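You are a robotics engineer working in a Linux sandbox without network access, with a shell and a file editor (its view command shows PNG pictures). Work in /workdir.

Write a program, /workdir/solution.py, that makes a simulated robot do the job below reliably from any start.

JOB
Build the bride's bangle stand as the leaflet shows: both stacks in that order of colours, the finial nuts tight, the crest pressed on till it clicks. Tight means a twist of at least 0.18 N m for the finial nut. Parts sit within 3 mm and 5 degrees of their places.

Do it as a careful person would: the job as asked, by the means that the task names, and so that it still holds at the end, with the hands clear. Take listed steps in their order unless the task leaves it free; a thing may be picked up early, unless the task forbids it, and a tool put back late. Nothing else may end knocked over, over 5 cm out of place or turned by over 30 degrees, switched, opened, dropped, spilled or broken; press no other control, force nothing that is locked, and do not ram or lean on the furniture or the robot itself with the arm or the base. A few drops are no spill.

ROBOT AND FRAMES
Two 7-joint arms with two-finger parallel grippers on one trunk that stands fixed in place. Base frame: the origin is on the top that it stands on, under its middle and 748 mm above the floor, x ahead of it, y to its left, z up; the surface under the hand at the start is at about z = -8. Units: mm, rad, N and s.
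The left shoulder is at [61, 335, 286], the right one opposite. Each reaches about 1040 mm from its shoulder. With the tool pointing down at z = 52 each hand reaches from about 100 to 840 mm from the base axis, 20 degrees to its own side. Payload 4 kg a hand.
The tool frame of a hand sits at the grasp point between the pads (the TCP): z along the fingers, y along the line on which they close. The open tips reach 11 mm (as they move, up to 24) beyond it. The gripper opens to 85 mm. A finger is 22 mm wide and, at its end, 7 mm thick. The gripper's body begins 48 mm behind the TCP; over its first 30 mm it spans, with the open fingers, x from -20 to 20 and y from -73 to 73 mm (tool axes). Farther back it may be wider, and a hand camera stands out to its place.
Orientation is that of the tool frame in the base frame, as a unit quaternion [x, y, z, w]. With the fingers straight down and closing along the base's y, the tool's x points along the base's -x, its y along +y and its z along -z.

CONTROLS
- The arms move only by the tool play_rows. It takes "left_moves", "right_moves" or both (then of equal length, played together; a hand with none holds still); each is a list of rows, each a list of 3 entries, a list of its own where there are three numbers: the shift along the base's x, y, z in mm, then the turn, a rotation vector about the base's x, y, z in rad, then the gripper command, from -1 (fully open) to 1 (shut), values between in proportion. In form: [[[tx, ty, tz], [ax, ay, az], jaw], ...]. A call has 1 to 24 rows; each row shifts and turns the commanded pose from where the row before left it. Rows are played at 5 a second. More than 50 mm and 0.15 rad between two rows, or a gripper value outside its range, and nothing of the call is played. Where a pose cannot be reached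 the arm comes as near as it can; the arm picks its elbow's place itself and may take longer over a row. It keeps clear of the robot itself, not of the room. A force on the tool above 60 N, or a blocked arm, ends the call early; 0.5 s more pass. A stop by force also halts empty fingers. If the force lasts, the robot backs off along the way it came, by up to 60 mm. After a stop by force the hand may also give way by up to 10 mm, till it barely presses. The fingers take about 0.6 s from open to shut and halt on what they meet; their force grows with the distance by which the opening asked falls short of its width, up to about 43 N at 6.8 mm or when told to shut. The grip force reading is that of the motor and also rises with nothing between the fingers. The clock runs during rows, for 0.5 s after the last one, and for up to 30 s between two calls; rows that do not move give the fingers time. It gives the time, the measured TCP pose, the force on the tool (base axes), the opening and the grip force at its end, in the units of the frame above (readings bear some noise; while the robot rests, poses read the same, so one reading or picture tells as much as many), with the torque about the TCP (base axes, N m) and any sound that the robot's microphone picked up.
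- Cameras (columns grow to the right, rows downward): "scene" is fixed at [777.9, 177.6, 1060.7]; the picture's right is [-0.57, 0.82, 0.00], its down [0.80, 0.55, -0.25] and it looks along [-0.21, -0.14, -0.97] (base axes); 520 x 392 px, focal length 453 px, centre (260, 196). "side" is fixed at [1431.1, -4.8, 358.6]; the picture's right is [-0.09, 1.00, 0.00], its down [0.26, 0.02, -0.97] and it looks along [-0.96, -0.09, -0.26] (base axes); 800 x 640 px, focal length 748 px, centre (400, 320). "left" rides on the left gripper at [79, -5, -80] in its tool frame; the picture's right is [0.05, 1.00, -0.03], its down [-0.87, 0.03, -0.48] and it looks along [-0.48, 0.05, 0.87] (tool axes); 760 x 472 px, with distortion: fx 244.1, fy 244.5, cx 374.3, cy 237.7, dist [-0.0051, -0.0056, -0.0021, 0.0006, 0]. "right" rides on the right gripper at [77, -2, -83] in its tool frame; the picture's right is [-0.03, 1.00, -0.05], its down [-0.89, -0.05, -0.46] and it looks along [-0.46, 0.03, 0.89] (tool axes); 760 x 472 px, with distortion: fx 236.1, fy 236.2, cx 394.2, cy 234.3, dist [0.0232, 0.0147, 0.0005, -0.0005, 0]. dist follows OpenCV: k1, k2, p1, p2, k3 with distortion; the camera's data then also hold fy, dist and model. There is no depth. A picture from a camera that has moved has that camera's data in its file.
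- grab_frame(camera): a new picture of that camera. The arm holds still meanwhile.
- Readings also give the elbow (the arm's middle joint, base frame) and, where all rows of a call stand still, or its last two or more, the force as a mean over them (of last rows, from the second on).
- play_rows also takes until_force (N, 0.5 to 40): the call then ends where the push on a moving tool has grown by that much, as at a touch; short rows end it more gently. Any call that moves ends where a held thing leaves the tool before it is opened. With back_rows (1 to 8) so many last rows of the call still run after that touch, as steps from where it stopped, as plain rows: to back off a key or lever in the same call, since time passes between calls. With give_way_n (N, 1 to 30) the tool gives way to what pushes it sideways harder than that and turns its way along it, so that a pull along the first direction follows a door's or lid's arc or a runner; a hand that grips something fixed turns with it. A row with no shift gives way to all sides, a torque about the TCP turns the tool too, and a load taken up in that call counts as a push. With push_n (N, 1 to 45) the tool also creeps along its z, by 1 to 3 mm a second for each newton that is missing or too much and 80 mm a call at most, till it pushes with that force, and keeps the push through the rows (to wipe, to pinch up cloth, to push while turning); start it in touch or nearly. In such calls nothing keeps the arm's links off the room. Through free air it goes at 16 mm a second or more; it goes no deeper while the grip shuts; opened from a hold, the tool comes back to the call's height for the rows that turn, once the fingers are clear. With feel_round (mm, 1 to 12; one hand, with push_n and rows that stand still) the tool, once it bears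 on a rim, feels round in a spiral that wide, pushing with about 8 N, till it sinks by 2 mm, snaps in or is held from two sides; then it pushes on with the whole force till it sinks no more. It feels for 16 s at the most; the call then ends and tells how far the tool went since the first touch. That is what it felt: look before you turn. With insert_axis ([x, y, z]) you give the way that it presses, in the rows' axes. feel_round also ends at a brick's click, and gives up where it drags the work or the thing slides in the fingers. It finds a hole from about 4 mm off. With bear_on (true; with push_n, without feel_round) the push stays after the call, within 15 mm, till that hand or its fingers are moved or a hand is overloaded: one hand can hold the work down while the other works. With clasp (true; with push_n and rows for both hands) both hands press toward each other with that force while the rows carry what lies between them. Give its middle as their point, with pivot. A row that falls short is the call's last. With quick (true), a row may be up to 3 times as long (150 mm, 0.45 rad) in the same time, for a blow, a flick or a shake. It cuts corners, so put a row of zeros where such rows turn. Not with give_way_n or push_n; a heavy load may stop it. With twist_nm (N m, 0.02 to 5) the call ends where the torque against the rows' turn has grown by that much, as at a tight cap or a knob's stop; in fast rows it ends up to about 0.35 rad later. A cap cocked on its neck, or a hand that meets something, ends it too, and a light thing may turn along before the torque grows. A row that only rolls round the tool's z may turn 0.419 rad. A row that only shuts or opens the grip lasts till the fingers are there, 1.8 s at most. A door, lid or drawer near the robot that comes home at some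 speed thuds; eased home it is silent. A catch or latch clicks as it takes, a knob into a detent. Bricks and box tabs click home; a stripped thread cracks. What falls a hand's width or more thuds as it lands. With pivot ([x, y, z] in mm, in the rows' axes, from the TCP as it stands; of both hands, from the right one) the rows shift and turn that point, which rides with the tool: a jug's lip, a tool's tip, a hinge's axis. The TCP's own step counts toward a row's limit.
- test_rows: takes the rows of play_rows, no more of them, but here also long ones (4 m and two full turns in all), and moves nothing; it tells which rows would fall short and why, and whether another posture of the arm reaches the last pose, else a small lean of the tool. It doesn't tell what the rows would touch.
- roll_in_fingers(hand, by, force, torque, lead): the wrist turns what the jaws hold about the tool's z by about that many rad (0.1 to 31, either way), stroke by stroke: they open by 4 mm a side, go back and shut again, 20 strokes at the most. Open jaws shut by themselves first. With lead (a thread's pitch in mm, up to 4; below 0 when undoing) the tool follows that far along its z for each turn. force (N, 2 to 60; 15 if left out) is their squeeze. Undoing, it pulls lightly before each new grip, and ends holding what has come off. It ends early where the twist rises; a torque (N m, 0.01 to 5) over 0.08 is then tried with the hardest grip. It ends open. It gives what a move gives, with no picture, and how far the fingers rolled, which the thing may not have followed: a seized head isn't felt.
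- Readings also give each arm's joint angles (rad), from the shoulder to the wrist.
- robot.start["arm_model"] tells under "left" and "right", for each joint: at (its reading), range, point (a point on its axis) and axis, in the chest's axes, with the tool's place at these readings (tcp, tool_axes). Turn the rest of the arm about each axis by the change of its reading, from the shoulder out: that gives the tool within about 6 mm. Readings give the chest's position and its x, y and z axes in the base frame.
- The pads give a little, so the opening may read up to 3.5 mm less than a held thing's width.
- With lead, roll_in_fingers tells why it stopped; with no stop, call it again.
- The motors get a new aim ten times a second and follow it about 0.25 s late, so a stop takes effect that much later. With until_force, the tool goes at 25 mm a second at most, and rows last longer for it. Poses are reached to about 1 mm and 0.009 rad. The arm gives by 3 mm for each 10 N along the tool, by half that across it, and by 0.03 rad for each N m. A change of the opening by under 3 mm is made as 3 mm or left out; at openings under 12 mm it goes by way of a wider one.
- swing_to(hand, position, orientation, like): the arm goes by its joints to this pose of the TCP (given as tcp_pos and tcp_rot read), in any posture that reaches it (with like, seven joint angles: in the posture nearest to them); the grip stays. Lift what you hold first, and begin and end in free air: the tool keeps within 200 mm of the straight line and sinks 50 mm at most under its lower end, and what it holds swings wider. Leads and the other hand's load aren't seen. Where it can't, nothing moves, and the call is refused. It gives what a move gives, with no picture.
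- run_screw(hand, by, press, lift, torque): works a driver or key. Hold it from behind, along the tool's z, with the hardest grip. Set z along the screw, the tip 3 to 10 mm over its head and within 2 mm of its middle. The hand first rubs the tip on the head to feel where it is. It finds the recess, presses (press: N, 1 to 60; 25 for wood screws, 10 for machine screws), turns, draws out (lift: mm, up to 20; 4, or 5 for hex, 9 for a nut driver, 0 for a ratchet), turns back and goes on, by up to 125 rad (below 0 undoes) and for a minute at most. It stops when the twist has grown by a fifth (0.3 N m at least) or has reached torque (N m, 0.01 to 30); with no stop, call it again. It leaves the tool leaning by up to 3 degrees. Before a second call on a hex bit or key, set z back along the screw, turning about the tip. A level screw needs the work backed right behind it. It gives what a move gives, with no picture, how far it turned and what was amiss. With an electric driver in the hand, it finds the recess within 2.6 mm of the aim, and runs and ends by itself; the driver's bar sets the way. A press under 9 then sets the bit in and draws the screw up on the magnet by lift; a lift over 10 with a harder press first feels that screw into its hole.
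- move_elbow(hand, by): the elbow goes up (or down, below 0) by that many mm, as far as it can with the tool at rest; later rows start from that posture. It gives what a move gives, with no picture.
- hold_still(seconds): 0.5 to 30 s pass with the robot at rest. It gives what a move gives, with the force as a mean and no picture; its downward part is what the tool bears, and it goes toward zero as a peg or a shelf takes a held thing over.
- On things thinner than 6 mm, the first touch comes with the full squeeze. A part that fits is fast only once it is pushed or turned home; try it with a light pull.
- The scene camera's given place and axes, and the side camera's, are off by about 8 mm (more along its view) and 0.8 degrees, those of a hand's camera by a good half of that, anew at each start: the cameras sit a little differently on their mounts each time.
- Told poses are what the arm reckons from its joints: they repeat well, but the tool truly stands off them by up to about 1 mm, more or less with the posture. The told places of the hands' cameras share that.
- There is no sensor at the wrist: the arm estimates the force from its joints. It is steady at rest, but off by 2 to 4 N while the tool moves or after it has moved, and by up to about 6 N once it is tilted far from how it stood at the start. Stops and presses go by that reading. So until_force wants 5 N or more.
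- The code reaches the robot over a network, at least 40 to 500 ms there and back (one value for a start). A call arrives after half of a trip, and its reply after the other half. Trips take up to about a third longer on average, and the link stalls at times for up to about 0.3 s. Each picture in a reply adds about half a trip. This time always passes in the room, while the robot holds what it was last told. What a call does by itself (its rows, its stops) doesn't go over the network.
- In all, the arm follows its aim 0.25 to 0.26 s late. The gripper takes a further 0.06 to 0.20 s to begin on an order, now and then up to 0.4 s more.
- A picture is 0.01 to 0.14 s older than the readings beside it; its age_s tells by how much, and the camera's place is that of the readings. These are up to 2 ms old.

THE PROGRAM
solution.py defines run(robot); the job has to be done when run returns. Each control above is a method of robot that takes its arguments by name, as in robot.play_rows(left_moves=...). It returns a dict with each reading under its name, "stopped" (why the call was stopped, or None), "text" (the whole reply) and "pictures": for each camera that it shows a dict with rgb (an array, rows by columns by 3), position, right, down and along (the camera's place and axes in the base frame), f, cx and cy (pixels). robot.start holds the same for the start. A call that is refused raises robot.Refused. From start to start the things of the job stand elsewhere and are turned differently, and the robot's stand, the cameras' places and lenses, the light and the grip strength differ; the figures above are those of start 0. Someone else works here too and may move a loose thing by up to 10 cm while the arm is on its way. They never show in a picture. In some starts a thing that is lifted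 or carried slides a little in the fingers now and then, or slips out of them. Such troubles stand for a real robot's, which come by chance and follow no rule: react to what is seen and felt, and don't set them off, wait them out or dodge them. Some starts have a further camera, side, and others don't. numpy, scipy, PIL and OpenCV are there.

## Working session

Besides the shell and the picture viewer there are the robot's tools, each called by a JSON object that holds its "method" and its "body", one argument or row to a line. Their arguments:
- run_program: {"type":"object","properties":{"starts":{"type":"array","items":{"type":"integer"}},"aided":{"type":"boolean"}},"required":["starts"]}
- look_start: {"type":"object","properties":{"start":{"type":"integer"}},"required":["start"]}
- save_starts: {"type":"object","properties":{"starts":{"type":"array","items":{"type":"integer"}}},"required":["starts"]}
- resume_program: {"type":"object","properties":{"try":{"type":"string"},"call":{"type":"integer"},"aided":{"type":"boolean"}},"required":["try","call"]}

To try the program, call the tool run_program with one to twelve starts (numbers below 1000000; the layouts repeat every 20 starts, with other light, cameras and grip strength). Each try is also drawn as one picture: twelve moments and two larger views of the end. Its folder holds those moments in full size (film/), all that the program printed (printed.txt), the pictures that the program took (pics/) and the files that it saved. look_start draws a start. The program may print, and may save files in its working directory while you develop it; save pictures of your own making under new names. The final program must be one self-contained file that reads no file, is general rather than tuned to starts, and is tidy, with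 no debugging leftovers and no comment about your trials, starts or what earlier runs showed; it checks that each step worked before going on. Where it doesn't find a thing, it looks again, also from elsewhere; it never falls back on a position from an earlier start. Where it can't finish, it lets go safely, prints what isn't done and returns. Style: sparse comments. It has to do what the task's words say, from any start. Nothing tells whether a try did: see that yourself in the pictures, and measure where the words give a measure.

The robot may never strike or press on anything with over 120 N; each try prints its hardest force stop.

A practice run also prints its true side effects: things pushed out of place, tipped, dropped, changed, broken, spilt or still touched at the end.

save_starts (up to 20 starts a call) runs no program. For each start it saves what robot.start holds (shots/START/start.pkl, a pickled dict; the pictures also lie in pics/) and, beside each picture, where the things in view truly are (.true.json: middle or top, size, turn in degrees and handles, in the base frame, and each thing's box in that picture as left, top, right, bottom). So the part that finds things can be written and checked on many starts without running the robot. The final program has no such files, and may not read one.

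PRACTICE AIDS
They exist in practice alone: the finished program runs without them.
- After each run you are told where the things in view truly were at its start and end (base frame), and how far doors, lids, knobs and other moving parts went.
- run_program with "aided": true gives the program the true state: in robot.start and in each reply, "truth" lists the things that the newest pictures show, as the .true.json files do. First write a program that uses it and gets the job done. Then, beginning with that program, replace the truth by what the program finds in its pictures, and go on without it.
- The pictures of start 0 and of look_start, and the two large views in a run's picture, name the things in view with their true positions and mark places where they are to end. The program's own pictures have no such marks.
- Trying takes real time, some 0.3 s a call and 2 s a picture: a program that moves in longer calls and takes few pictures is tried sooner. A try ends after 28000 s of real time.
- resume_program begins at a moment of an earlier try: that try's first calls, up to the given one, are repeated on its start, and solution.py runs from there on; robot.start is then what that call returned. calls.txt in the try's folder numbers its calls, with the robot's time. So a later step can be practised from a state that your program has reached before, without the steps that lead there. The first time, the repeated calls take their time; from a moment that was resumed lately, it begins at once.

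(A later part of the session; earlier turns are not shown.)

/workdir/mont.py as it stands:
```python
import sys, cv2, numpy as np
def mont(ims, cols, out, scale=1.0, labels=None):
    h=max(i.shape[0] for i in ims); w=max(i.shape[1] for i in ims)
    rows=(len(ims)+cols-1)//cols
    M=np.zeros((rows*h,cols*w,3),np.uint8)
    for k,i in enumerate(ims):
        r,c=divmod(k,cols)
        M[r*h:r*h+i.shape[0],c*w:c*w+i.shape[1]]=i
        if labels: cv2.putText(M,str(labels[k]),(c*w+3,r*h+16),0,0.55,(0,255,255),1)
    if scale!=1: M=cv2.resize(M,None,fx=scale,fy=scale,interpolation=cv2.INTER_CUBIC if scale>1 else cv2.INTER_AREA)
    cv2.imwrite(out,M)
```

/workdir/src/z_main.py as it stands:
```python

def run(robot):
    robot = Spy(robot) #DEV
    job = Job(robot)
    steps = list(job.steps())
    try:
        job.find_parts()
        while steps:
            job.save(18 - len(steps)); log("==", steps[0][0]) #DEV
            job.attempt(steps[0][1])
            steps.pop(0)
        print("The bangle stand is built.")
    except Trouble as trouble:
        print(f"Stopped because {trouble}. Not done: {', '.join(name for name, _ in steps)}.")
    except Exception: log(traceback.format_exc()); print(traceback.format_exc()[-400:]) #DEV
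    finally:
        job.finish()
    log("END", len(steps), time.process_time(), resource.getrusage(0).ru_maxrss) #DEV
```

```bash
cd /workdir && ls && wc -l src/*.py && ls runs | tail -20 && cat build.py && cat lg.py && cat dev.py
```

```text
bak
build.py
dev.py
e1.py
e2.py
e3.py
e4.py
exp
fake.py
lg.py
mont.py
ov.py
pics
rep.py
runs
shots
solution.py
src
start0
sub.py
t1.py
t10.py
t11.py
t12.py
t13.py
t14.py
t15.py
t16.py
t17.py
t18.py
t19.py
t2.py
t3.py
t4.py
t5.py
t6.py
t7.py
t8.py
t9.py
v
   111 src/a_geom.py
    26 src/a_zdev.py
    79 src/b_kin.py
   170 src/c_cam.py
   207 src/d_shape.py
    92 src/d_zparts.py
   149 src/e_fit.py
   567 src/f_scene.py
   326 src/g_arm.py
   177 src/h_cell.py
   190 src/i_grasp.py
   219 src/j_handling.py
   258 src/k_job.py
    18 src/z_main.py
  2589 total
005_start23
005_start24
005_start25
006_start22
006_start23
007_start22
008_start22
009_start22
010_start22
011_start22
012_start42
012_start43
013_start40
013_start41
013_start44
013_start45
013_start46
013_start47
013_start48
013_start49
import glob,sys,re
final='final' in sys.argv
main=[a for a in sys.argv[1:] if a.endswith('.py')]
s=''.join(open(f).read() for f in sorted(glob.glob('/workdir/src/[a-y]_*.py'))+(main or ['/workdir/src/z_main.py']))
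if final: s=''.join(l for l in s.splitlines(True) if '#DEV' not in l); s=re.sub(r'\n{4,}','\n\n\n',s).rstrip()+'\n'
open('/workdir/solution.py','w').write(s); compile(s,'solution.py','exec'); print(len(s.splitlines()),'lines')
import sys,glob,re
run=sorted(glob.glob(f'runs/*{sys.argv[1]}'))[-1]; lo,hi=int(sys.argv[2]),int(sys.argv[3]); skip=sys.argv[4] if len(sys.argv)>4 else 'glide|swing dq'
last=None
for l in open(run+'/log.txt'):
    m=re.match(r'\[(\d+) (\d+)s \d+r\] *(.*)',l)
    if not m: print(l.rstrip()); continue
    if lo<=int(m[1])<=hi and not re.search(skip,l):
        t=re.sub(r' +',' ',m[3]).replace('[ ','[').replace(' ]',']')
        if t.startswith('TROUBLE'): t='TROUBLE '+t[-90:]
        if t.startswith('STOP'): t=t[:90]
        if t.startswith('plan') and '-q' not in sys.argv: t=t.split(' q [')[0]
        print(m[1] if m[1]!=last else '  ',t); last=m[1]
import glob, json, pickle, sys, os, time
import numpy as np, cv2
np.set_printoptions(precision=2,suppress=True,linewidth=200)
from mont import mont
for _f in sorted(glob.glob('/workdir/src/[a-y]_*.py')):
    exec(compile(open(_f).read(),_f,'exec'))
def pic(path):
    d=json.load(open(path[:-4]+'.json')); d['rgb']=cv2.imread(path)[...,::-1]; return d
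def start(s): return pickle.load(open(f'/workdir/shots/{s}/start.pkl','rb'))
def truth(s):
    th={}
    for f in glob.glob(f'/workdir/shots/{s%20}/pics/*.true.json'):
        for t in json.load(open(f))['things']: th[(t['name'],tuple(t['centre']))]=t
    return list(th.values())
def bgr(a): return np.ascontiguousarray(np.clip(a,0,255).astype(np.uint8)[...,::-1])
def load_views(run,lo=0,hi=1e9):
    out={}; f=open(f'/workdir/runs/{run}/views.pkl','rb'); recs=[]
    while True:
        try: recs.append(pickle.load(f))
        except EOFError: break
    mounts={r['hand']:r['mount'] for r in recs}; casts={r['hand']:r.get('cast',0) for r in recs}
    files=sorted([f for f in glob.glob(f'/workdir/runs/{run}/pics/*.png') if not os.path.basename(f).startswith('000_') and f.endswith(('left.png','right.png'))],key=lambda f:int(os.path.basename(f).split('_')[0]))
    for r,f in zip(recs,files):
        if not lo<=r['n']<=hi: continue
        v=View(pic(f),mounts[r['hand']],casts[r['hand']]); v.hide(r['T'],r['width']); v.rec=r; v.n=r['n']; out[r['n']]=v
    return out
def facing(v,p,half,k,gamma=.8,up=EZ):
    F=frame(p,np.array(p)-v.eye,np.cross(np.array(p)-v.eye,up))
    u,w=np.meshgrid(*[np.arange(-half,half,1/k)]*2)
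    px=v.project(apply(F,np.stack([u,w,0*u],-1))).astype(np.float32)
    return bgr(255*(cv2.remap(v.rgb,px,None,cv2.INTER_CUBIC)/255)**gamma)
def ortho(v,F,ur,vr,k,step=10,gamma=.7):
    u,w=np.meshgrid(np.arange(*ur,1/k),np.arange(vr[1],vr[0],-1/k))
    im=cv2.remap(v.rgb,v.project(apply(F,np.stack([u,w,0*u],-1))).astype(np.float32),None,cv2.INTER_CUBIC); im=bgr(255*(im/255)**gamma)
    if step:
      for a in range(-500,500,step):
        for b in range(-500,500,step): cv2.circle(im,(int((a-ur[0])*k),int((vr[1]-b)*k)),1,(0,0,255) if a*b==0 else (0,255,0),-1)
    return im
def overlay(v,things,p=None,half=40,size=300,others=(),gamma=.75):
    if p is None: b=things[0].body.bounds; p=apply(things[0].T,(b.low+b.high)/2)
    k=size/2/half; im=facing(v,p,half,k,gamma)[:size,:size].copy(); F=frame(p,np.array(p)-v.eye,np.cross(np.array(p)-v.eye,EZ))
    for t in things:
        P=apply(inv(F),apply(t.T,outline(t,v,others,400)[0])); d=norm(np.array(p)-v.eye)
        for q in (P[:,:2]*d/(d+P[:,2:])+half)*k: cv2.circle(im,tuple(np.round(q*8).astype(int).tolist()),5,(255,255,0),-1,cv2.LINE_AA,3)
    return im
def draw_plan(plan,things):
    im=bgr(255*(plan.rgb/255)**.8)
    for t in things:
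        if t.kind=='table': continue
        for so in t.body.solids: cv2.polylines(im,[cv2.convexHull(np.round(plan.project(apply(t.T,so.corners()))*8).astype(np.int32))],True,(255,255,0),1,cv2.LINE_AA,3)
        if t.kind not in('robot','tray','easel','rest'): cv2.putText(im,t.kind[:2] if t.kind in COLOURS else t.kind,tuple((plan.project(t.middle)+([-8,4] if t.kind in COLOURS else [8,-8])).astype(int).tolist()),0,.4,(255,255,255),1)
    return im
def scene_of(run,f='scene.pkl'): return load_scene(Scene([(60,330),(60,-330)]),pickle.load(open(f'/workdir/runs/{run}/{f}','rb')))
def table_pic(S,V,step=1.2,w=1000,h=470):
    P=Plan(V,S.level+16,*AREA,step,S.of('leaflet','robot')); im=draw_plan(P,S.things)
    x=S.leaflet.T[:2,0]; y=np.array([x[1],-x[0]]); c=P.project(np.mean([t.p for t in S.of('tray')],0))-y*20; w,h=int(w/step),int(h/step)
    return cv2.warpAffine(im,np.column_stack([-x,y,c+x*w/2-y*h/2]),(w,h),flags=cv2.INTER_LINEAR|cv2.WARP_INVERSE_MAP)
def ck(run,k=0):
    f=sorted(glob.glob(f'/workdir/runs/{run}/ck_{k}_*.pkl'))[0]; d=pickle.load(open(f,'rb'))
    return load_scene(Scene([(60,330),(60,-330)]),d['scene']),d
def R_(s): return os.path.basename(sorted(glob.glob(f'/workdir/runs/*{s}'))[-1])
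```

```bash
cd /workdir && cat src/f_scene.py
```

```text
# ---------------------------------------------------------------- finding things

class Plan:
    """Several views merged into one from straight above, sharp at one level."""

    def __init__(self, views, level, low, high, step, tall=()):
        self.low, self.step, self.level = np.array(low, float), step, level
        self.eye = np.array([450.0, 0.0, 1e5])
        x, y = np.meshgrid(np.arange(low[0], high[0], 4 * step), np.arange(low[1], high[1], 4 * step))
        coarse = np.stack([x + 1.5 * step, y + 1.5 * step, np.full_like(x, level)], -1)
        total, weight = 0.0, 1e-12
        for view in views:
            clear = view.open.copy()
            for thing in tall:
                for solid in thing.body.solids:
                    view.blot(clear, apply(thing.T, solid.corners()))
            fade = np.minimum(cv2.distanceTransform(np.pad(clear[1:-1, 1:-1], 1), cv2.DIST_L2, 3) / 25, 1) ** 3
            distance = norm(coarse - view.eye)
            worth = ((view.eye[2] - level) / distance) ** 10 * (300 / distance) ** 3
            maps = cv2.resize(np.dstack([view.project(coarse), worth]).astype(np.float32), None, fx=4, fy=4)
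            colours, seen = view.sample(maps[..., :2], np.dstack([np.log(view.rgb + np.float32(10)), fade]))
            share = (colours[..., 3] * seen * maps[..., 2])[..., None]
            total, weight = total + share * (colours[..., :3] - view.cast), weight + share
        self.rgb = np.clip(np.exp(total / weight) - 10, 0, 255).astype(np.float32)
        self.open = cv2.erode((weight[..., 0] > 1e-5).astype(np.uint8), np.ones((5, 5)))
        self.evidence = None

    def project(self, points):
        return (np.asarray(points)[..., :2] - self.low) / self.step

    def sample(self, pixels, image=None):
        return None, np.ones(pixels.shape[:2], bool)

    def place(self, pixels):
        return np.asarray(pixels) * self.step + self.low

    def footprint(self, things, margin):
        mask = np.zeros(self.open.shape, np.uint8)
        for thing in things:
            for solid in thing.body.solids:
                hull = cv2.convexHull(np.round(self.project(apply(thing.T, solid.corners()))).astype(np.int32))
                if thing.kind not in COLOURS:
                    cv2.fillConvexPoly(mask, hull, 1)
                cv2.polylines(mask, [hull], True, 1, max(1, round(2 * margin / self.step)))
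        return mask > 0

    def outside(self, corners):
        return cv2.fillConvexPoly(np.ones_like(self.open), np.round(self.project(corners)).astype(np.int32), 0) > 0

    def sweep(self, body, turns, likely, count, least):
        """The poses, best first, at which the outline of the body shows; likely weighs the places."""
        if self.evidence is None:
            t = structure(self)
            self.evidence = []
            for nx, ny, _ in circle(16)[:8] @ turn(EZ, 11.25):
                across = np.maximum(t @ np.float32([nx * nx, 2 * nx * ny, ny * ny]), 0)
                evidence = edge_evidence(np.sqrt(across), across / (t[..., 0] + t[..., 2] + 1e-6)) * self.open
                self.evidence.append(np.pad(cv2.GaussianBlur(evidence, (0, 0), 0.7), 130))
        rows, columns = self.open.shape
        best, which = np.zeros((rows, columns), np.float32), np.zeros((rows, columns), int)
        middle = (body.bounds.low + body.bounds.high) / 2
        for k, R in enumerate(turns):
            thing = Thing("", body, pose(np.append(self.low, 0) - R @ middle, R))
            points, runs, lengths = outline(thing, self, most=int(np.clip(1.5 * thing.reach, 36, 140)))
            pixels, normals = on_picture(self, thing.T, points, runs)
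            bins = np.round(np.arctan2(normals[:, 1], normals[:, 0]) * 8 / np.pi).astype(int) % 8
            score = np.zeros_like(best)
            for (u, v), b, length in zip(np.round(pixels).astype(int) + 130, bins, lengths):
                cv2.scaleAdd(self.evidence[b][v:v + rows, u:u + columns], float(length), score, score)
            which[score > best] = k
            np.maximum(best, score, best)
        best *= likely
        poses = []
        while len(poses) < count and best.max() > least:
            v, u = np.unravel_index(best.argmax(), best.shape)
            R = turns[which[v, u]]
            poses.append(pose(np.append(self.place((u, v)), self.level) - R @ middle, R))
            cv2.circle(best, (int(u), int(v)), round(15 / self.step), 0, -1)
        return poses


def hues(rgb, cast=0.0):
    """Log ratios of red to green and of green to blue, and log brightness."""
    c = np.log(np.asarray(rgb, np.float32) + 10) - cast
    return np.stack([c[..., 0] - c[..., 1], c[..., 1] - c[..., 2], c[..., 1]], -1)


def from_felt(h):
    return (h - hues(FELT)) * np.float32([1, 1, 0.3])


def is_velvet(h):
    return (h[..., 1] < -0.14) & (h[..., 0] - h[..., 1] > 0.3)


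def surface_hues(thing, views, others=()):
    """Hues of points spread over the thing's visible faces."""
    edges, found = thing.body.edges, [np.zeros((0, 3))]
    edges = edges[::len(edges) // 400 + 1]
    for view in views:
        sight = unit(apply(inv(thing.T), view.eye) - edges[:, :3])
        points = edges[np.sum((edges[:, 6:9] + edges[:, 9:12]) * sight, 1) > 0.3]
        points = apply(thing.T, points[:, :3] - 0.6 * (points[:, 6:9] + points[:, 9:12]))
        for other in in_the_way(thing, [view], others):
            points = points[~hidden(points, view.eye, other, 3.0)]
        if len(points):
            colours, seen = view.sample(view.project(points)[None])
            found.append(hues(colours[seen], view.cast))
    return np.concatenate(found)


def colour_name(h):
    """The bangle colour that most of the hues speak for, and their share."""
    warm, yellow = h[:, 0], h[:, 1]
    red = (warm > 0.3) & (warm > yellow + 0.2)
    green = (warm < -0.12) & (yellow > 0.05)
    gold = (yellow > 0.2) & (warm > 0.05) & ~red
    white = ~(red | green | gold) & (h[:, 2] > 4.6)
    shares = np.sum([gold, red, 0.7 * white, green], 1) / max(len(h), 1)
    return COLOURS[shares.argmax()], shares.max()


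def best_views(point, views, count, tall=()):
    """The nearest views that show the point, from unlike directions."""
    around = point + np.vstack([12 * circle(6), np.zeros(3)])
    worth = {}
    for view in views:
        shown = view.sample(view.project(around)[None])[1][0]
        for thing in tall if shown.any() else ():
            shown &= ~hidden(around, view.eye, thing, 3.0)
        if shown.sum() >= 3:
            worth[view] = shown.mean() ** 2 / norm(view.eye - point) ** 2
    chosen = []
    while worth and len(chosen) < count:
        view = max(worth, key=worth.get)
        if len(chosen) > 1 and norm(view.eye - point) > 1.9 * norm(chosen[0].eye - point):
            break
        chosen.append(view)
        worth = {v: w * min(1, 0.3 + angle(v.eye - point, view.eye - point) / 25) for v, w in worth.items() if v is not view}
    return chosen


def best_rectangle(worth, near, half):
    """The rectangle of about that size that holds the most worth: middle, turn and half sides, in pixels."""
    def upright(middle, degrees, reach):
        R = turn(EZ, degrees)[:2, :2]
        return R, cv2.warpAffine(worth, np.column_stack([R, middle - R @ [reach, reach]]), (2 * reach + 1,) * 2,
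                                 flags=cv2.INTER_LINEAR | cv2.WARP_INVERSE_MAP)

    def rough(degrees):
        reach = int(4.2 * half.max())
        R, image = upright(near, degrees, reach)
        inner, outer = (cv2.boxFilter(image, -1, tuple((k * half).astype(int)), normalize=False) for k in (2, 2.3))
        _, best, _, at = cv2.minMaxLoc(2 * inner - outer)
        return best, near + R @ (np.array(at) - reach), degrees

    def fine(middle, degrees):
        reach = int(1.2 * half.max())
        R, image = upright(middle, degrees, reach)
        at = np.arange(-reach, reach + 1)
        total, ends = 0.0, []
        for h, rows in zip(half, (image, image.T)):
            gain = np.cumsum(rows[abs(at) < 0.9 * half.min()].sum(0))
            ends.append([np.argmax(np.where(abs(sign * at - h) < 0.27 * h, sign * gain, -np.inf)) for sign in (-1, 1)])
            total += np.diff(gain[ends[-1]])[0]
        return total, middle + R @ (at[ends].mean(1) + 0.5), degrees, np.ptp(at[ends], axis=1) / 2

    _, middle, degrees = max(map(rough, range(0, 180, 4)), key=lambda found: found[0])
    return max((fine(middle, degrees + more) for more in span(6, 0.3)), key=lambda found: found[0])[1:]


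def colour_cast(views, felt):
    """A camera's colour cast, from spots of felt."""
    seen = []
    for view in views:
        colours, shown = view.sample(view.project(felt)[None])
        seen.append(colours[shown & (unit(view.eye - felt)[:, 2] > 0.65)])
    return np.float32(np.log((np.median(np.concatenate(seen), 0) + 10) / (FELT + 10)))


def grid(*axes):
    return np.array(list(itertools.product(*axes)), float)


def span(half, step):
    return np.arange(-(half // step), half // step + 1) * step


def search(thing, views, turns, shifts, others=(), pivot=None, doubt=0.0):
    """Puts the thing where it matches best, of all turns about its middle (or the pivot) and all shifts.

    Doubt is what a millimetre of displacement counts against a match.
    """
    others = in_the_way(thing, views, others)
    start, pivot, best = thing.T, thing.middle if pivot is None else pivot, (-np.inf, None)
    for R in turns:
        thing.T = swung(start, R, pivot)
        scores = match(thing, views, shifts, others, most=60) - doubt * (norm(shifts) + 20 * norm(rotvec(R)))
        if scores.max() > best[0]:
            best = scores.max(), shifted(thing.T, shifts[scores.argmax()])
    thing.quality, thing.T = best


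def yaws(step, end=360, first=np.eye(3)):
    return [turn(EZ, a) @ first for a in np.arange(0, end, step)]


AREA = np.array([-40.0, -740.0]), np.array([980.0, 740.0])
FELT = np.array([76.0, 76.0, 83.0])
ICON_HUES = {"gold": (0.2, 0.3), "red": (0.43, -0.06), "white": (0.04, 0.09), "green": (-0.18, 0.13)}
UPRIGHT = [np.eye(3)]
LYING = turn(EX, 90)
HALF_TURN = pose(R=turn(EZ, 180))
LOOSE = COLOURS + ("roll", "bar", "nut", "crest")
WANTED = {"roll": 2, "ring": 12, "bar": 1, "crest": 1, "holder": 1, "nut": 2}
FREEDOM = {"bar": FREE, "crest": FREE, "holder": SHIFT, "base": LEVEL}
LEAST_QUALITY = {"ring": 0.36, "roll": 0.4, "bar": 0.3, "crest": 0.3, "holder": 0.35, "nut": 0.33, "base": 0.3}
GOOD_QUALITY = {"ring": 0.6, "roll": 0.55, "bar": 0.42, "crest": 0.45, "holder": 0.5, "nut": 0.5}
RESTING = {"ring": [(19, UPRIGHT)], "bar": [(25, yaws(3, 180))], "crest": [(13, yaws(12, first=turn(EX, 97)))],
           "holder": [(13, UPRIGHT)], "nut": [(19, yaws(20, first=LYING)), (19, yaws(20, first=turn(EX, 128))), (19, UPRIGHT)]}


def family(kind):
    return "ring" if kind in COLOURS else kind


class Scene:
    """What is known of the table and the things on it."""

    def __init__(self, shoulders):
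        self.table = Thing("table", Body(Box((-2000, -2000, -200), (2000, 2000, 0))), pose((0, 0, -5)))
        self.things = [self.table] + make_fixtures(shoulders)
        self.base = self.leaflet = self.top = self.wood = self.bar_rests = None
        self.fitted, self.missing = [], []
        self.resize(1.02)

    @property
    def level(self):
        return self.table.p[2]

    def resize(self, size):
        self.size, self.kit = size, make_kit(size)
        for thing in self.things:
            thing.body = self.kit.get(thing.kind, thing.body)

    def of(self, *kinds):
        return [thing for thing in self.things if thing.kind in kinds or family(thing.kind) in kinds]

    def loose(self, *kinds):
        return [thing for thing in self.of(*kinds) if thing not in self.fitted]

    def mislay(self, thing):
        self.things.remove(thing)
        self.fitted = [part for part in self.fitted if part is not thing]
        self.missing.append(thing)

    def screens(self):
        return self.of("leaflet", "robot", "roll")

    def views_of(self, thing, views, count=4):
        return best_views(thing.middle, views, count, [t for t in self.screens() if t is not thing])

    def ground(self, point):
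        """Height of the table, tray or base plate under the point."""
        for thing, height in [(self.base, PLATE_TOP * self.size)] + [(tray, TRAY_HEIGHT) for tray in self.of("tray")]:
            if thing and thing.distance(np.array([[point[0], point[1], self.level + 0.6 * height]]))[0] < 0:
                return self.level + height
        return self.level

    def patrol(self):
        """Spots all over the work area, in the order of a walk."""
        spots = [apply(tray.T, 0.8 * corner) for tray in self.of("tray") for corner in tray.body.solids[0].rims[0]]
        spots += [self.base.p + way * unit(self.leaflet.axis * [1, 1, 0]) for way in (-110, 130)]
        walk = [self.base.p]
        while spots:
            walk.append(spots.pop(norm(np.array(spots) - walk[-1]).argmin()))
        return walk[1:]

    def free_spots(self, thing, radius):
        """Flat and empty places on the trays or between them, the roomiest and nearest first."""
        spots = np.concatenate([apply(tray.T, grid(span(190, 15), span(190, 15), [0])) for tray in self.of("tray")])
        hull = cv2.convexHull(np.float32([apply(t.T, t.body.bounds.corners())[:, :2] for t in self.of("tray")]).reshape(-1, 2))
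        spots = spots[polygon_distance(hull[:, 0], spots) < -radius - 12]
        edge = np.min([polygon_distance(apply(t.T, t.body.solids[0].rims[0])[:, :2], spots) for t in self.of("tray")], 0)
        spots[:, 2] = self.level + TRAY_HEIGHT * (edge < 0)
        others = [t for t in self.things if t is not thing and t.kind not in GROUND]
        room = np.minimum(clearance(spots[:, None] + np.outer([5, 30], EZ), 0.0, others, 90.0), 2 * abs(edge) - radius)
        room = np.minimum(room, norm((spots - self.bar_rests)[:, :2]) - 85) - radius
        worth = np.minimum(room, 55) - 0.06 * norm(spots - self.base.p) - 0.04 * norm(spots - [480, 0, 0])
        chosen = []
        for k in np.argsort(-worth):
            if room[k] > 12 and len(chosen) < 4 and all(norm(spots[k] - spot) > 90 for spot in chosen):
                chosen.append(spots[k])
        return chosen

    def find_leaflet(self, views, points):
        points = points[(points[:, 2] > 25) & (points[:, 2] < 275) & (norm(points[:, :2] - [300, 0]) < 600)]
        normals = np.array([R[:, 2] for R in yaws(0.5, first=turn(EY, LEAFLET_SLOPE))])
        votes = np.array([np.histogram(points @ n, np.arange(-900, 901, 2))[0] for n in normals], float)
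        votes = ndimage.gaussian_filter(votes, 1.0)
        k, offset = np.unravel_index(votes.argmax(), votes.shape)
        normal, points = normals[k], points[abs(points @ normals[k] - (2 * offset - 899)) < 4]
        if len(points) < 12:
            raise Trouble("the leaflet is not in sight")
        for limit in (2.5, 1.5):
            middle = points.mean(0)
            along = np.cross(EZ, normal)
< truncated lines 308-309 >
...ints[np.argsort(abs((points - middle) @ normal))[:max(12, np.sum(abs((points - middle) @ normal) < limit))]]
        T = frame(points.mean(0), normal, np.cross(EZ, normal))
        T = shifted(T, T[:3, 1] * (self.level + LEAFLET_MIDDLE - T[2, 3]) / T[2, 1])
        views = best_views(T[:3, 3], [view for view in views if unit(view.eye - T[:3, 3]) @ normal > 0.35], 8)
        across = apply(inv(T), points)[:, 0]
        shifts = grid(span(12, 1.2), span(15, 1.2), [0]) @ T[:3, :3].T
        tried = []
        for size in (0.975, 1.0, 1.025):
            sheet = make_sheet(size)
            for x in span(216, 24):
                if np.mean(abs(across - x) < LEAFLET_HALF[0] + 15) > 0.93:
                    tried.append((size, Thing("leaflet", sheet, T @ pose(x * EX), berth=3.0)))
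                    search(tried[-1][1], views[:5], UPRIGHT, shifts)
        if not tried:
            raise Trouble("the leaflet is not in sight")
        size, leaflet = max(tried, key=lambda trial: trial[1].quality)
        for _ in range(2):
            size *= fit(leaflet, views, SIZED, stiffness=[0.02, 0.02, 0.3, 100, 50, 300, 1])
            leaflet.body = make_sheet(size)
        log("leaflet", leaflet.p, leaflet.axis, size, leaflet.quality, len(points)) #DEV
        self.leaflet = leaflet
        self.things += [leaflet, make_easel(leaflet, self.level)]

    def icon_places(self):
        return apply(self.leaflet.T, np.insert(LEAFLET_ICONS, 2, 0, 1) * self.leaflet.body.bounds.high[0] / LEAFLET_HALF[0])

    def read_icon(self, place, views):
        """The hue of the bangle that the leaflet shows at that place, or None."""
        axes = self.leaflet.T[:3, :3].T
        patch = place + grid(span(8, 0.5), span(4.5, 0.5), [0]) @ axes
        paper = place + grid(np.arange(-48, -22, 2), span(5, 1), [0]) @ axes
        facing = [view for view in views if angle(view.eye - place, axes[2]) < 60 and norm(view.eye - place) < 310]
        for view in best_views(place, facing, 3):
            (icon, seen), (white, shown) = (view.sample(view.project(points)[None]) for points in (patch, paper))
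            if seen.all() and shown.all():
                white = np.median(white[0], 0)
                h = hues(icon[0], view.cast if white.max() > 248 else np.log(white + 10))
                warm, yellow, _ = np.median(h[h[:, 2] < np.percentile(h[:, 2], 55)], 0)
                log("icon", np.array([warm, yellow]), white, norm(view.eye - place)) #DEV
                return warm, yellow
        return None

    def felt_spots(self, views):
        """Places where the trays' felt shows inside bangles."""
        plan = Plan(views, self.level + 19, *AREA, 2.0, self.screens())
        rings = plan.sweep(self.kit["red"], UPRIGHT, ~plan.footprint(self.of("leaflet", "robot"), 20), 9, 0.2)
        if len(rings) < 3:
            raise Trouble("the bangles are not in sight")
        return np.concatenate([T[:3, 3] - 11 * EZ + 8 * circle(6) for T in rings])

    def locate_base(self, views, low=AREA[0], high=AREA[1]):
        plan = Plan(views, self.level + 18, low, high, 2.0, [t for t in self.screens() if t not in self.fitted])
        free = ~plan.footprint(self.of("leaflet", "easel", "robot"), 30)
        found = [Thing("base", self.kit["base"], T, berth=1.0) for T in plan.sweep(self.kit["base"], yaws(3, 180), free, 3, 0.1)]
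        for base in found:
            base.T[2, 3] = self.level
            search(base, self.views_of(base, views, 6) or views, [turn(EZ, a) for a in span(3, 1)],
                   grid(span(5, 1.25), span(5, 1.25), [0] if self.base else span(9, 3)))
        if not found:
            raise Trouble("the stand's base is not in sight")
        return max(found, key=lambda base: base.quality)

    def move_base(self, T):
        for thing in self.fitted:
            thing.T = T @ inv(self.base.T) @ thing.T
        self.base.T = T

    def follow_base(self, views, guess=None):
        """Refits the base with all that is on it; False if the views do not show it there."""
        before = self.base.T
        if guess:
            self.move_base(min(guess.T, guess.T @ HALF_TURN, key=lambda T: gap(T, before)[1]))
        others = [thing for thing in self.things if thing is not self.base]
        trial = Thing("base", self.base.body, self.base.T)
        search(trial, views, [turn(EZ, a) for a in span(4.5, 1.5)], grid(span(6, 1), span(6, 1), [0]), others)
        fit(trial, views, LEVEL, others, (3, 2, 1.5), (0.02, 0.02, 1.0, 0.02))
        log("   base", trial.quality, trial.p - before[:3, 3], gap(trial.T, before)[1]) #DEV
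        found = trial.quality > LEAST_QUALITY["base"]
        self.move_base(trial.T if found else before)
        return found

    def measure_base(self, views):
        """Takes the kit's size and the table's height from the base."""
        for _ in range(3):
            self.resize(self.size * fit(self.base, views, SIZED[[0, 1, 2, 5, 6]], self.things))
        self.table.T = pose(self.base.p * EZ)
        for thing in self.of("tray", "easel"):
            thing.T[2, 3] = self.level

    def woodiness(self, h):
        """Where the hues lie from felt (0) to table top (1), and whether they are like either."""
        h = from_felt(h)
        share = h @ self.wood / (self.wood @ self.wood)
        return share, norm(h - share[..., None] * self.wood) < 0.16 + 0.3 * np.maximum(-h[..., 2], 0)

    def clutter(self, points, views):
        """Which points on the ground show something else than felt or table top in all views."""
        plain, shown = False, False
        for view in views:
            colours, seen = view.sample(view.project(points))
            plain, shown = plain | (seen & self.woodiness(hues(colours, view.cast))[1]), shown | seen
        return shown & ~plain

    def find_trays(self, plan):
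        """Finds both trays as felt amid wood, and outlines the table top."""
        h = cv2.GaussianBlur(hues(plan.rgb), (0, 0), 0.7)
        beside = from_felt(h[plan.footprint([self.base], 70) & ~plan.footprint([self.base], 20) & (plan.open > 0)])
        self.wood = np.median(beside[norm(beside) > 0.2], 0)
        share, plain = self.woodiness(h)
        plain &= plan.open > 0
        felt = np.float32(np.clip((0.4 - share) / 0.25, -1, 1) * plain)
        labels, _ = ndimage.label(ndimage.binary_opening(plain & (share > 0.7), iterations=5))
        top = np.isin(labels, labels[plan.footprint([self.base], 250) & (labels > 0)])
        for _ in range(2):
            middle, degrees, half = best_rectangle(felt, plan.project(self.base.p), TRAY_HALF * self.size / plan.step)
            T = pose(np.append(plan.place(middle), self.level), turn(EZ, degrees))
            tray = Thing("tray", Body(Prism(rectangle(*half * plan.step + 4.5), 0, TRAY_HEIGHT)), T)
            inside = plan.footprint([tray], 1)
            log("tray", T[:2, 3], degrees, half * plan.step / self.size, felt[inside].mean()) #DEV
            if felt[inside].mean() > 0.3:
                self.things.append(tray)
            felt[inside] = -1
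        top |= plan.footprint(self.of("tray", "base"), 40)
        self.top = plan.place(cv2.convexHull(np.argwhere(top)[:, ::-1].astype(np.int32))[:, 0])

    def roll_guesses(self, views, low, high):
        cells = np.stack(np.meshgrid(np.arange(low[0], high[0], 9.0), np.arange(low[1], high[1], 9.0),
                                     self.level + np.arange(8, 125, 9.0), indexing="ij"), -1)
        votes, count = 0.0, 0.0
        for view in views:
            velvet = is_velvet(hues(cv2.blur(view.rgb, (3, 3)), view.cast)).astype(np.float32)
            velvet, seen = view.sample(view.project(cells.reshape(len(cells), -1, 3)), velvet)
            weight = seen / norm(cells.reshape(len(cells), -1, 3) - view.eye) ** 4
            votes, count = votes + np.stack([velvet * weight, velvet * seen]), count + weight
        solid = ((votes[0] > 0.62 * count) & (votes[1] > 1.5)).reshape(cells.shape[:3])
        for roll in self.of("roll"):
            solid[solid] = roll.distance(cells[solid]) > 10
        labels, _ = ndimage.label(solid)
        sizes = np.bincount(labels.ravel())[1:]
        for k in np.argsort(-sizes)[:4]:
            if sizes[k] > 30:
                yield pose(cells[labels == k + 1].mean(0))

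    def examine(self, kind, T, views):
        """Fits a thing of the kind near a guessed pose; None if the pictures do not bear it out."""
        thing = Thing(kind, self.kit["red" if kind == "ring" else kind], T)
        views = self.views_of(thing, views)
        if len(views) < 2:
            return None
        step = max(0.8, norm(views[0].eye - thing.p) / 300)
        near = grid(span(3.5, step), span(3.5, step), span(9, 2 * step))
        if kind == "roll":
            turns = UPRIGHT + [R for tilt in (45, 67, 90) for R in yaws(15, 180 if tilt == 90 else 360, turn(EX, tilt))]
            search(thing, views[:3], turns, grid(span(9, 3), span(9, 3), span(16, 4)))
            search(thing, views, [rotmat(thing.T[:3, :3] @ w) for w in grid(span(0.15, 0.075), span(0.15, 0.075), [0])], near)
        elif kind in ("nut", "crest"):
            tips = span(0.25, 0.25) if abs(thing.axis[2]) < 0.8 else [0]
            turns = [rotmat(thing.T[:3, :3] @ w) for w in grid(tips, [0], tips if kind == "crest" else [0])]
            search(thing, views, yaws(20 if kind == "nut" else 180) if len(tips) > 1 else UPRIGHT, near)
            search(thing, views, turns, near)
        else:
            search(thing, views, UPRIGHT, near, self.things)
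        if kind == "ring":
            fit(thing, views, ROUND, self.things, (3, 2.5, 2))
            thing.kind = colour_name(surface_hues(thing, views, self.things))[0]
            thing.body = self.kit[thing.kind]
        self.refit(thing, views, (3, 2.5, 2, 1.5))
        return thing if self.plausible(thing, views) else None

    def refit(self, thing, views, reaches):
        """Fits the thing freely, and takes it to stand level if that suits the views as well."""
        fit(thing, views, FREEDOM.get(thing.kind, ROUND), self.things, reaches)
        if abs(thing.axis[2]) > 0.95:
            free = thing.quality, thing.T
            thing.T = swung(thing.T, turn_onto(thing.axis, thing.axis * EZ), thing.middle)
            fit(thing, views, LEVEL if thing.kind in ("bar", "crest") else SHIFT, self.things, (2, 1.5))
            if thing.quality < free[0] - 0.025:
                thing.quality, thing.T = free

    def overlaps(self, thing):
        solid = [other for other in self.things if other is not thing and other.kind not in GROUND]
        ring = thing.kind in COLOURS
        inner = thing.middle + (apply(thing.T, thing.body.skin) - thing.middle) * (1.0 if ring else 0.6)
        twins = [t for t in self.of(family(thing.kind)) if t is not thing and abs(t.middle[2] - thing.middle[2]) < 9]
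        return (np.mean(clearance(inner[:, None], 0.0, solid, 5.0) < 0) > 0.2
                or any(norm(t.middle - thing.middle) < (45 if ring else 15) for t in twins))

    def looks_right(self, thing, views):
        kind = family(thing.kind)
        h = surface_hues(thing, views, self.things)
        log("  seen", thing.kind, thing.middle, thing.axis, "q", thing.quality, "foot", apply(thing.T, thing.body.skin)[:, 2].min() - self.level, np.median(h, 0) if len(h) else 0, colour_name(h)[1], len(views)) #DEV
        if thing.quality < LEAST_QUALITY[kind] or len(h) < 10:
            return False
        warm, yellow, _ = np.median(h, 0)
        if kind == "ring":
            name, share = colour_name(h)
            return name == thing.kind and share > 0.25
        if kind == "roll":
            return is_velvet(h).mean() > 0.5
        if kind in ("nut", "crest"):
            return yellow > 0.25 and yellow > warm
        return warm > 0.12 and yellow < warm + (0.4 if kind == "bar" else 0.1)

    def plausible(self, thing, views):
        foot = apply(thing.T, thing.body.skin)[:, 2].min() - self.level
        return self.looks_right(thing, views) and -4 < foot < 30 and not self.overlaps(thing)

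    def guesses(self, kind, views, plans, low, high, step):
        if kind == "roll":
            return list(self.roll_guesses(views, low, high))
        poses = []
        for height, turns in RESTING[kind]:
            if height not in plans:
                plans.clear()
                plans[height] = Plan(views, self.level + height, low, high, step, self.screens())
            plan = plans[height]
            likely = ~plan.footprint([t for t in self.things if t.kind not in GROUND], 3) * (1 - 0.4 * plan.outside(self.top))
            if kind in ("nut", "crest"):
                h = hues(plan.rgb)
                brass = (h[..., 1] > 0.2) & (h[..., 1] > h[..., 0]) & (norm(from_felt(h) - self.wood) > 0.12)
                likely *= 0.7 + 0.8 * cv2.GaussianBlur(np.float32(brass), (0, 0), 6 / step)
            count = max(WANTED[kind] - len(self.of(kind)), 1) + 2
            poses += plan.sweep(self.kit["red" if kind == "ring" else kind], turns, likely, count, 0.2)
        return poses

    def scan(self, views, kinds, low=AREA[0], high=AREA[1], step=1.5, hints=()):
        """Looks for things of the kinds that are not yet accounted for."""
        plans = {}
        for kind in (kind for kind in WANTED if kind in kinds):
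            poses = [hint.T for hint in hints if family(hint.kind) == kind] + self.guesses(kind, views, plans, low, high, step)
            found = [thing for thing in (self.examine(kind, T, views) for T in poses) if thing]
            for thing in sorted(found, key=lambda thing: -thing.quality):
                if (len(self.of(kind)) < WANTED[kind] or thing.quality > GOOD_QUALITY[kind]) and not self.overlaps(thing):
                    self.things.append(thing)

    def update(self, views, centre):
        """Refits the loose things round the centre, and looks for those that are not where they were."""
        doubtful = []
        for thing in self.loose(*WANTED):
            seen = self.views_of(thing, views) if norm(thing.middle - centre) < 65 + thing.reach else []
            if len(seen) > 1:
                self.refit(thing, seen, (4, 3, 2, 1.5))
                if not self.looks_right(thing, seen) or thing.quality < GOOD_QUALITY[family(thing.kind)]:
                    self.things.remove(thing)
                    doubtful.append(thing)
        self.missing += self.recover(doubtful, views, centre, 180)

    def recover(self, lost, views, centre, reach):
        """Looks for lost things round the centre, and returns those that it does not find."""
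        known = len(self.things)
        self.scan(views, [family(thing.kind) for thing in lost], centre[:2] - reach, centre[:2] + reach, 1.2, lost)
        lost = list(lost)
        for found in self.things[known:]:
            alike = [thing for thing in lost if thing.kind == found.kind]
            if alike:
                lost.remove(min(alike, key=lambda thing: norm(thing.middle - found.middle)))
        return lost
```

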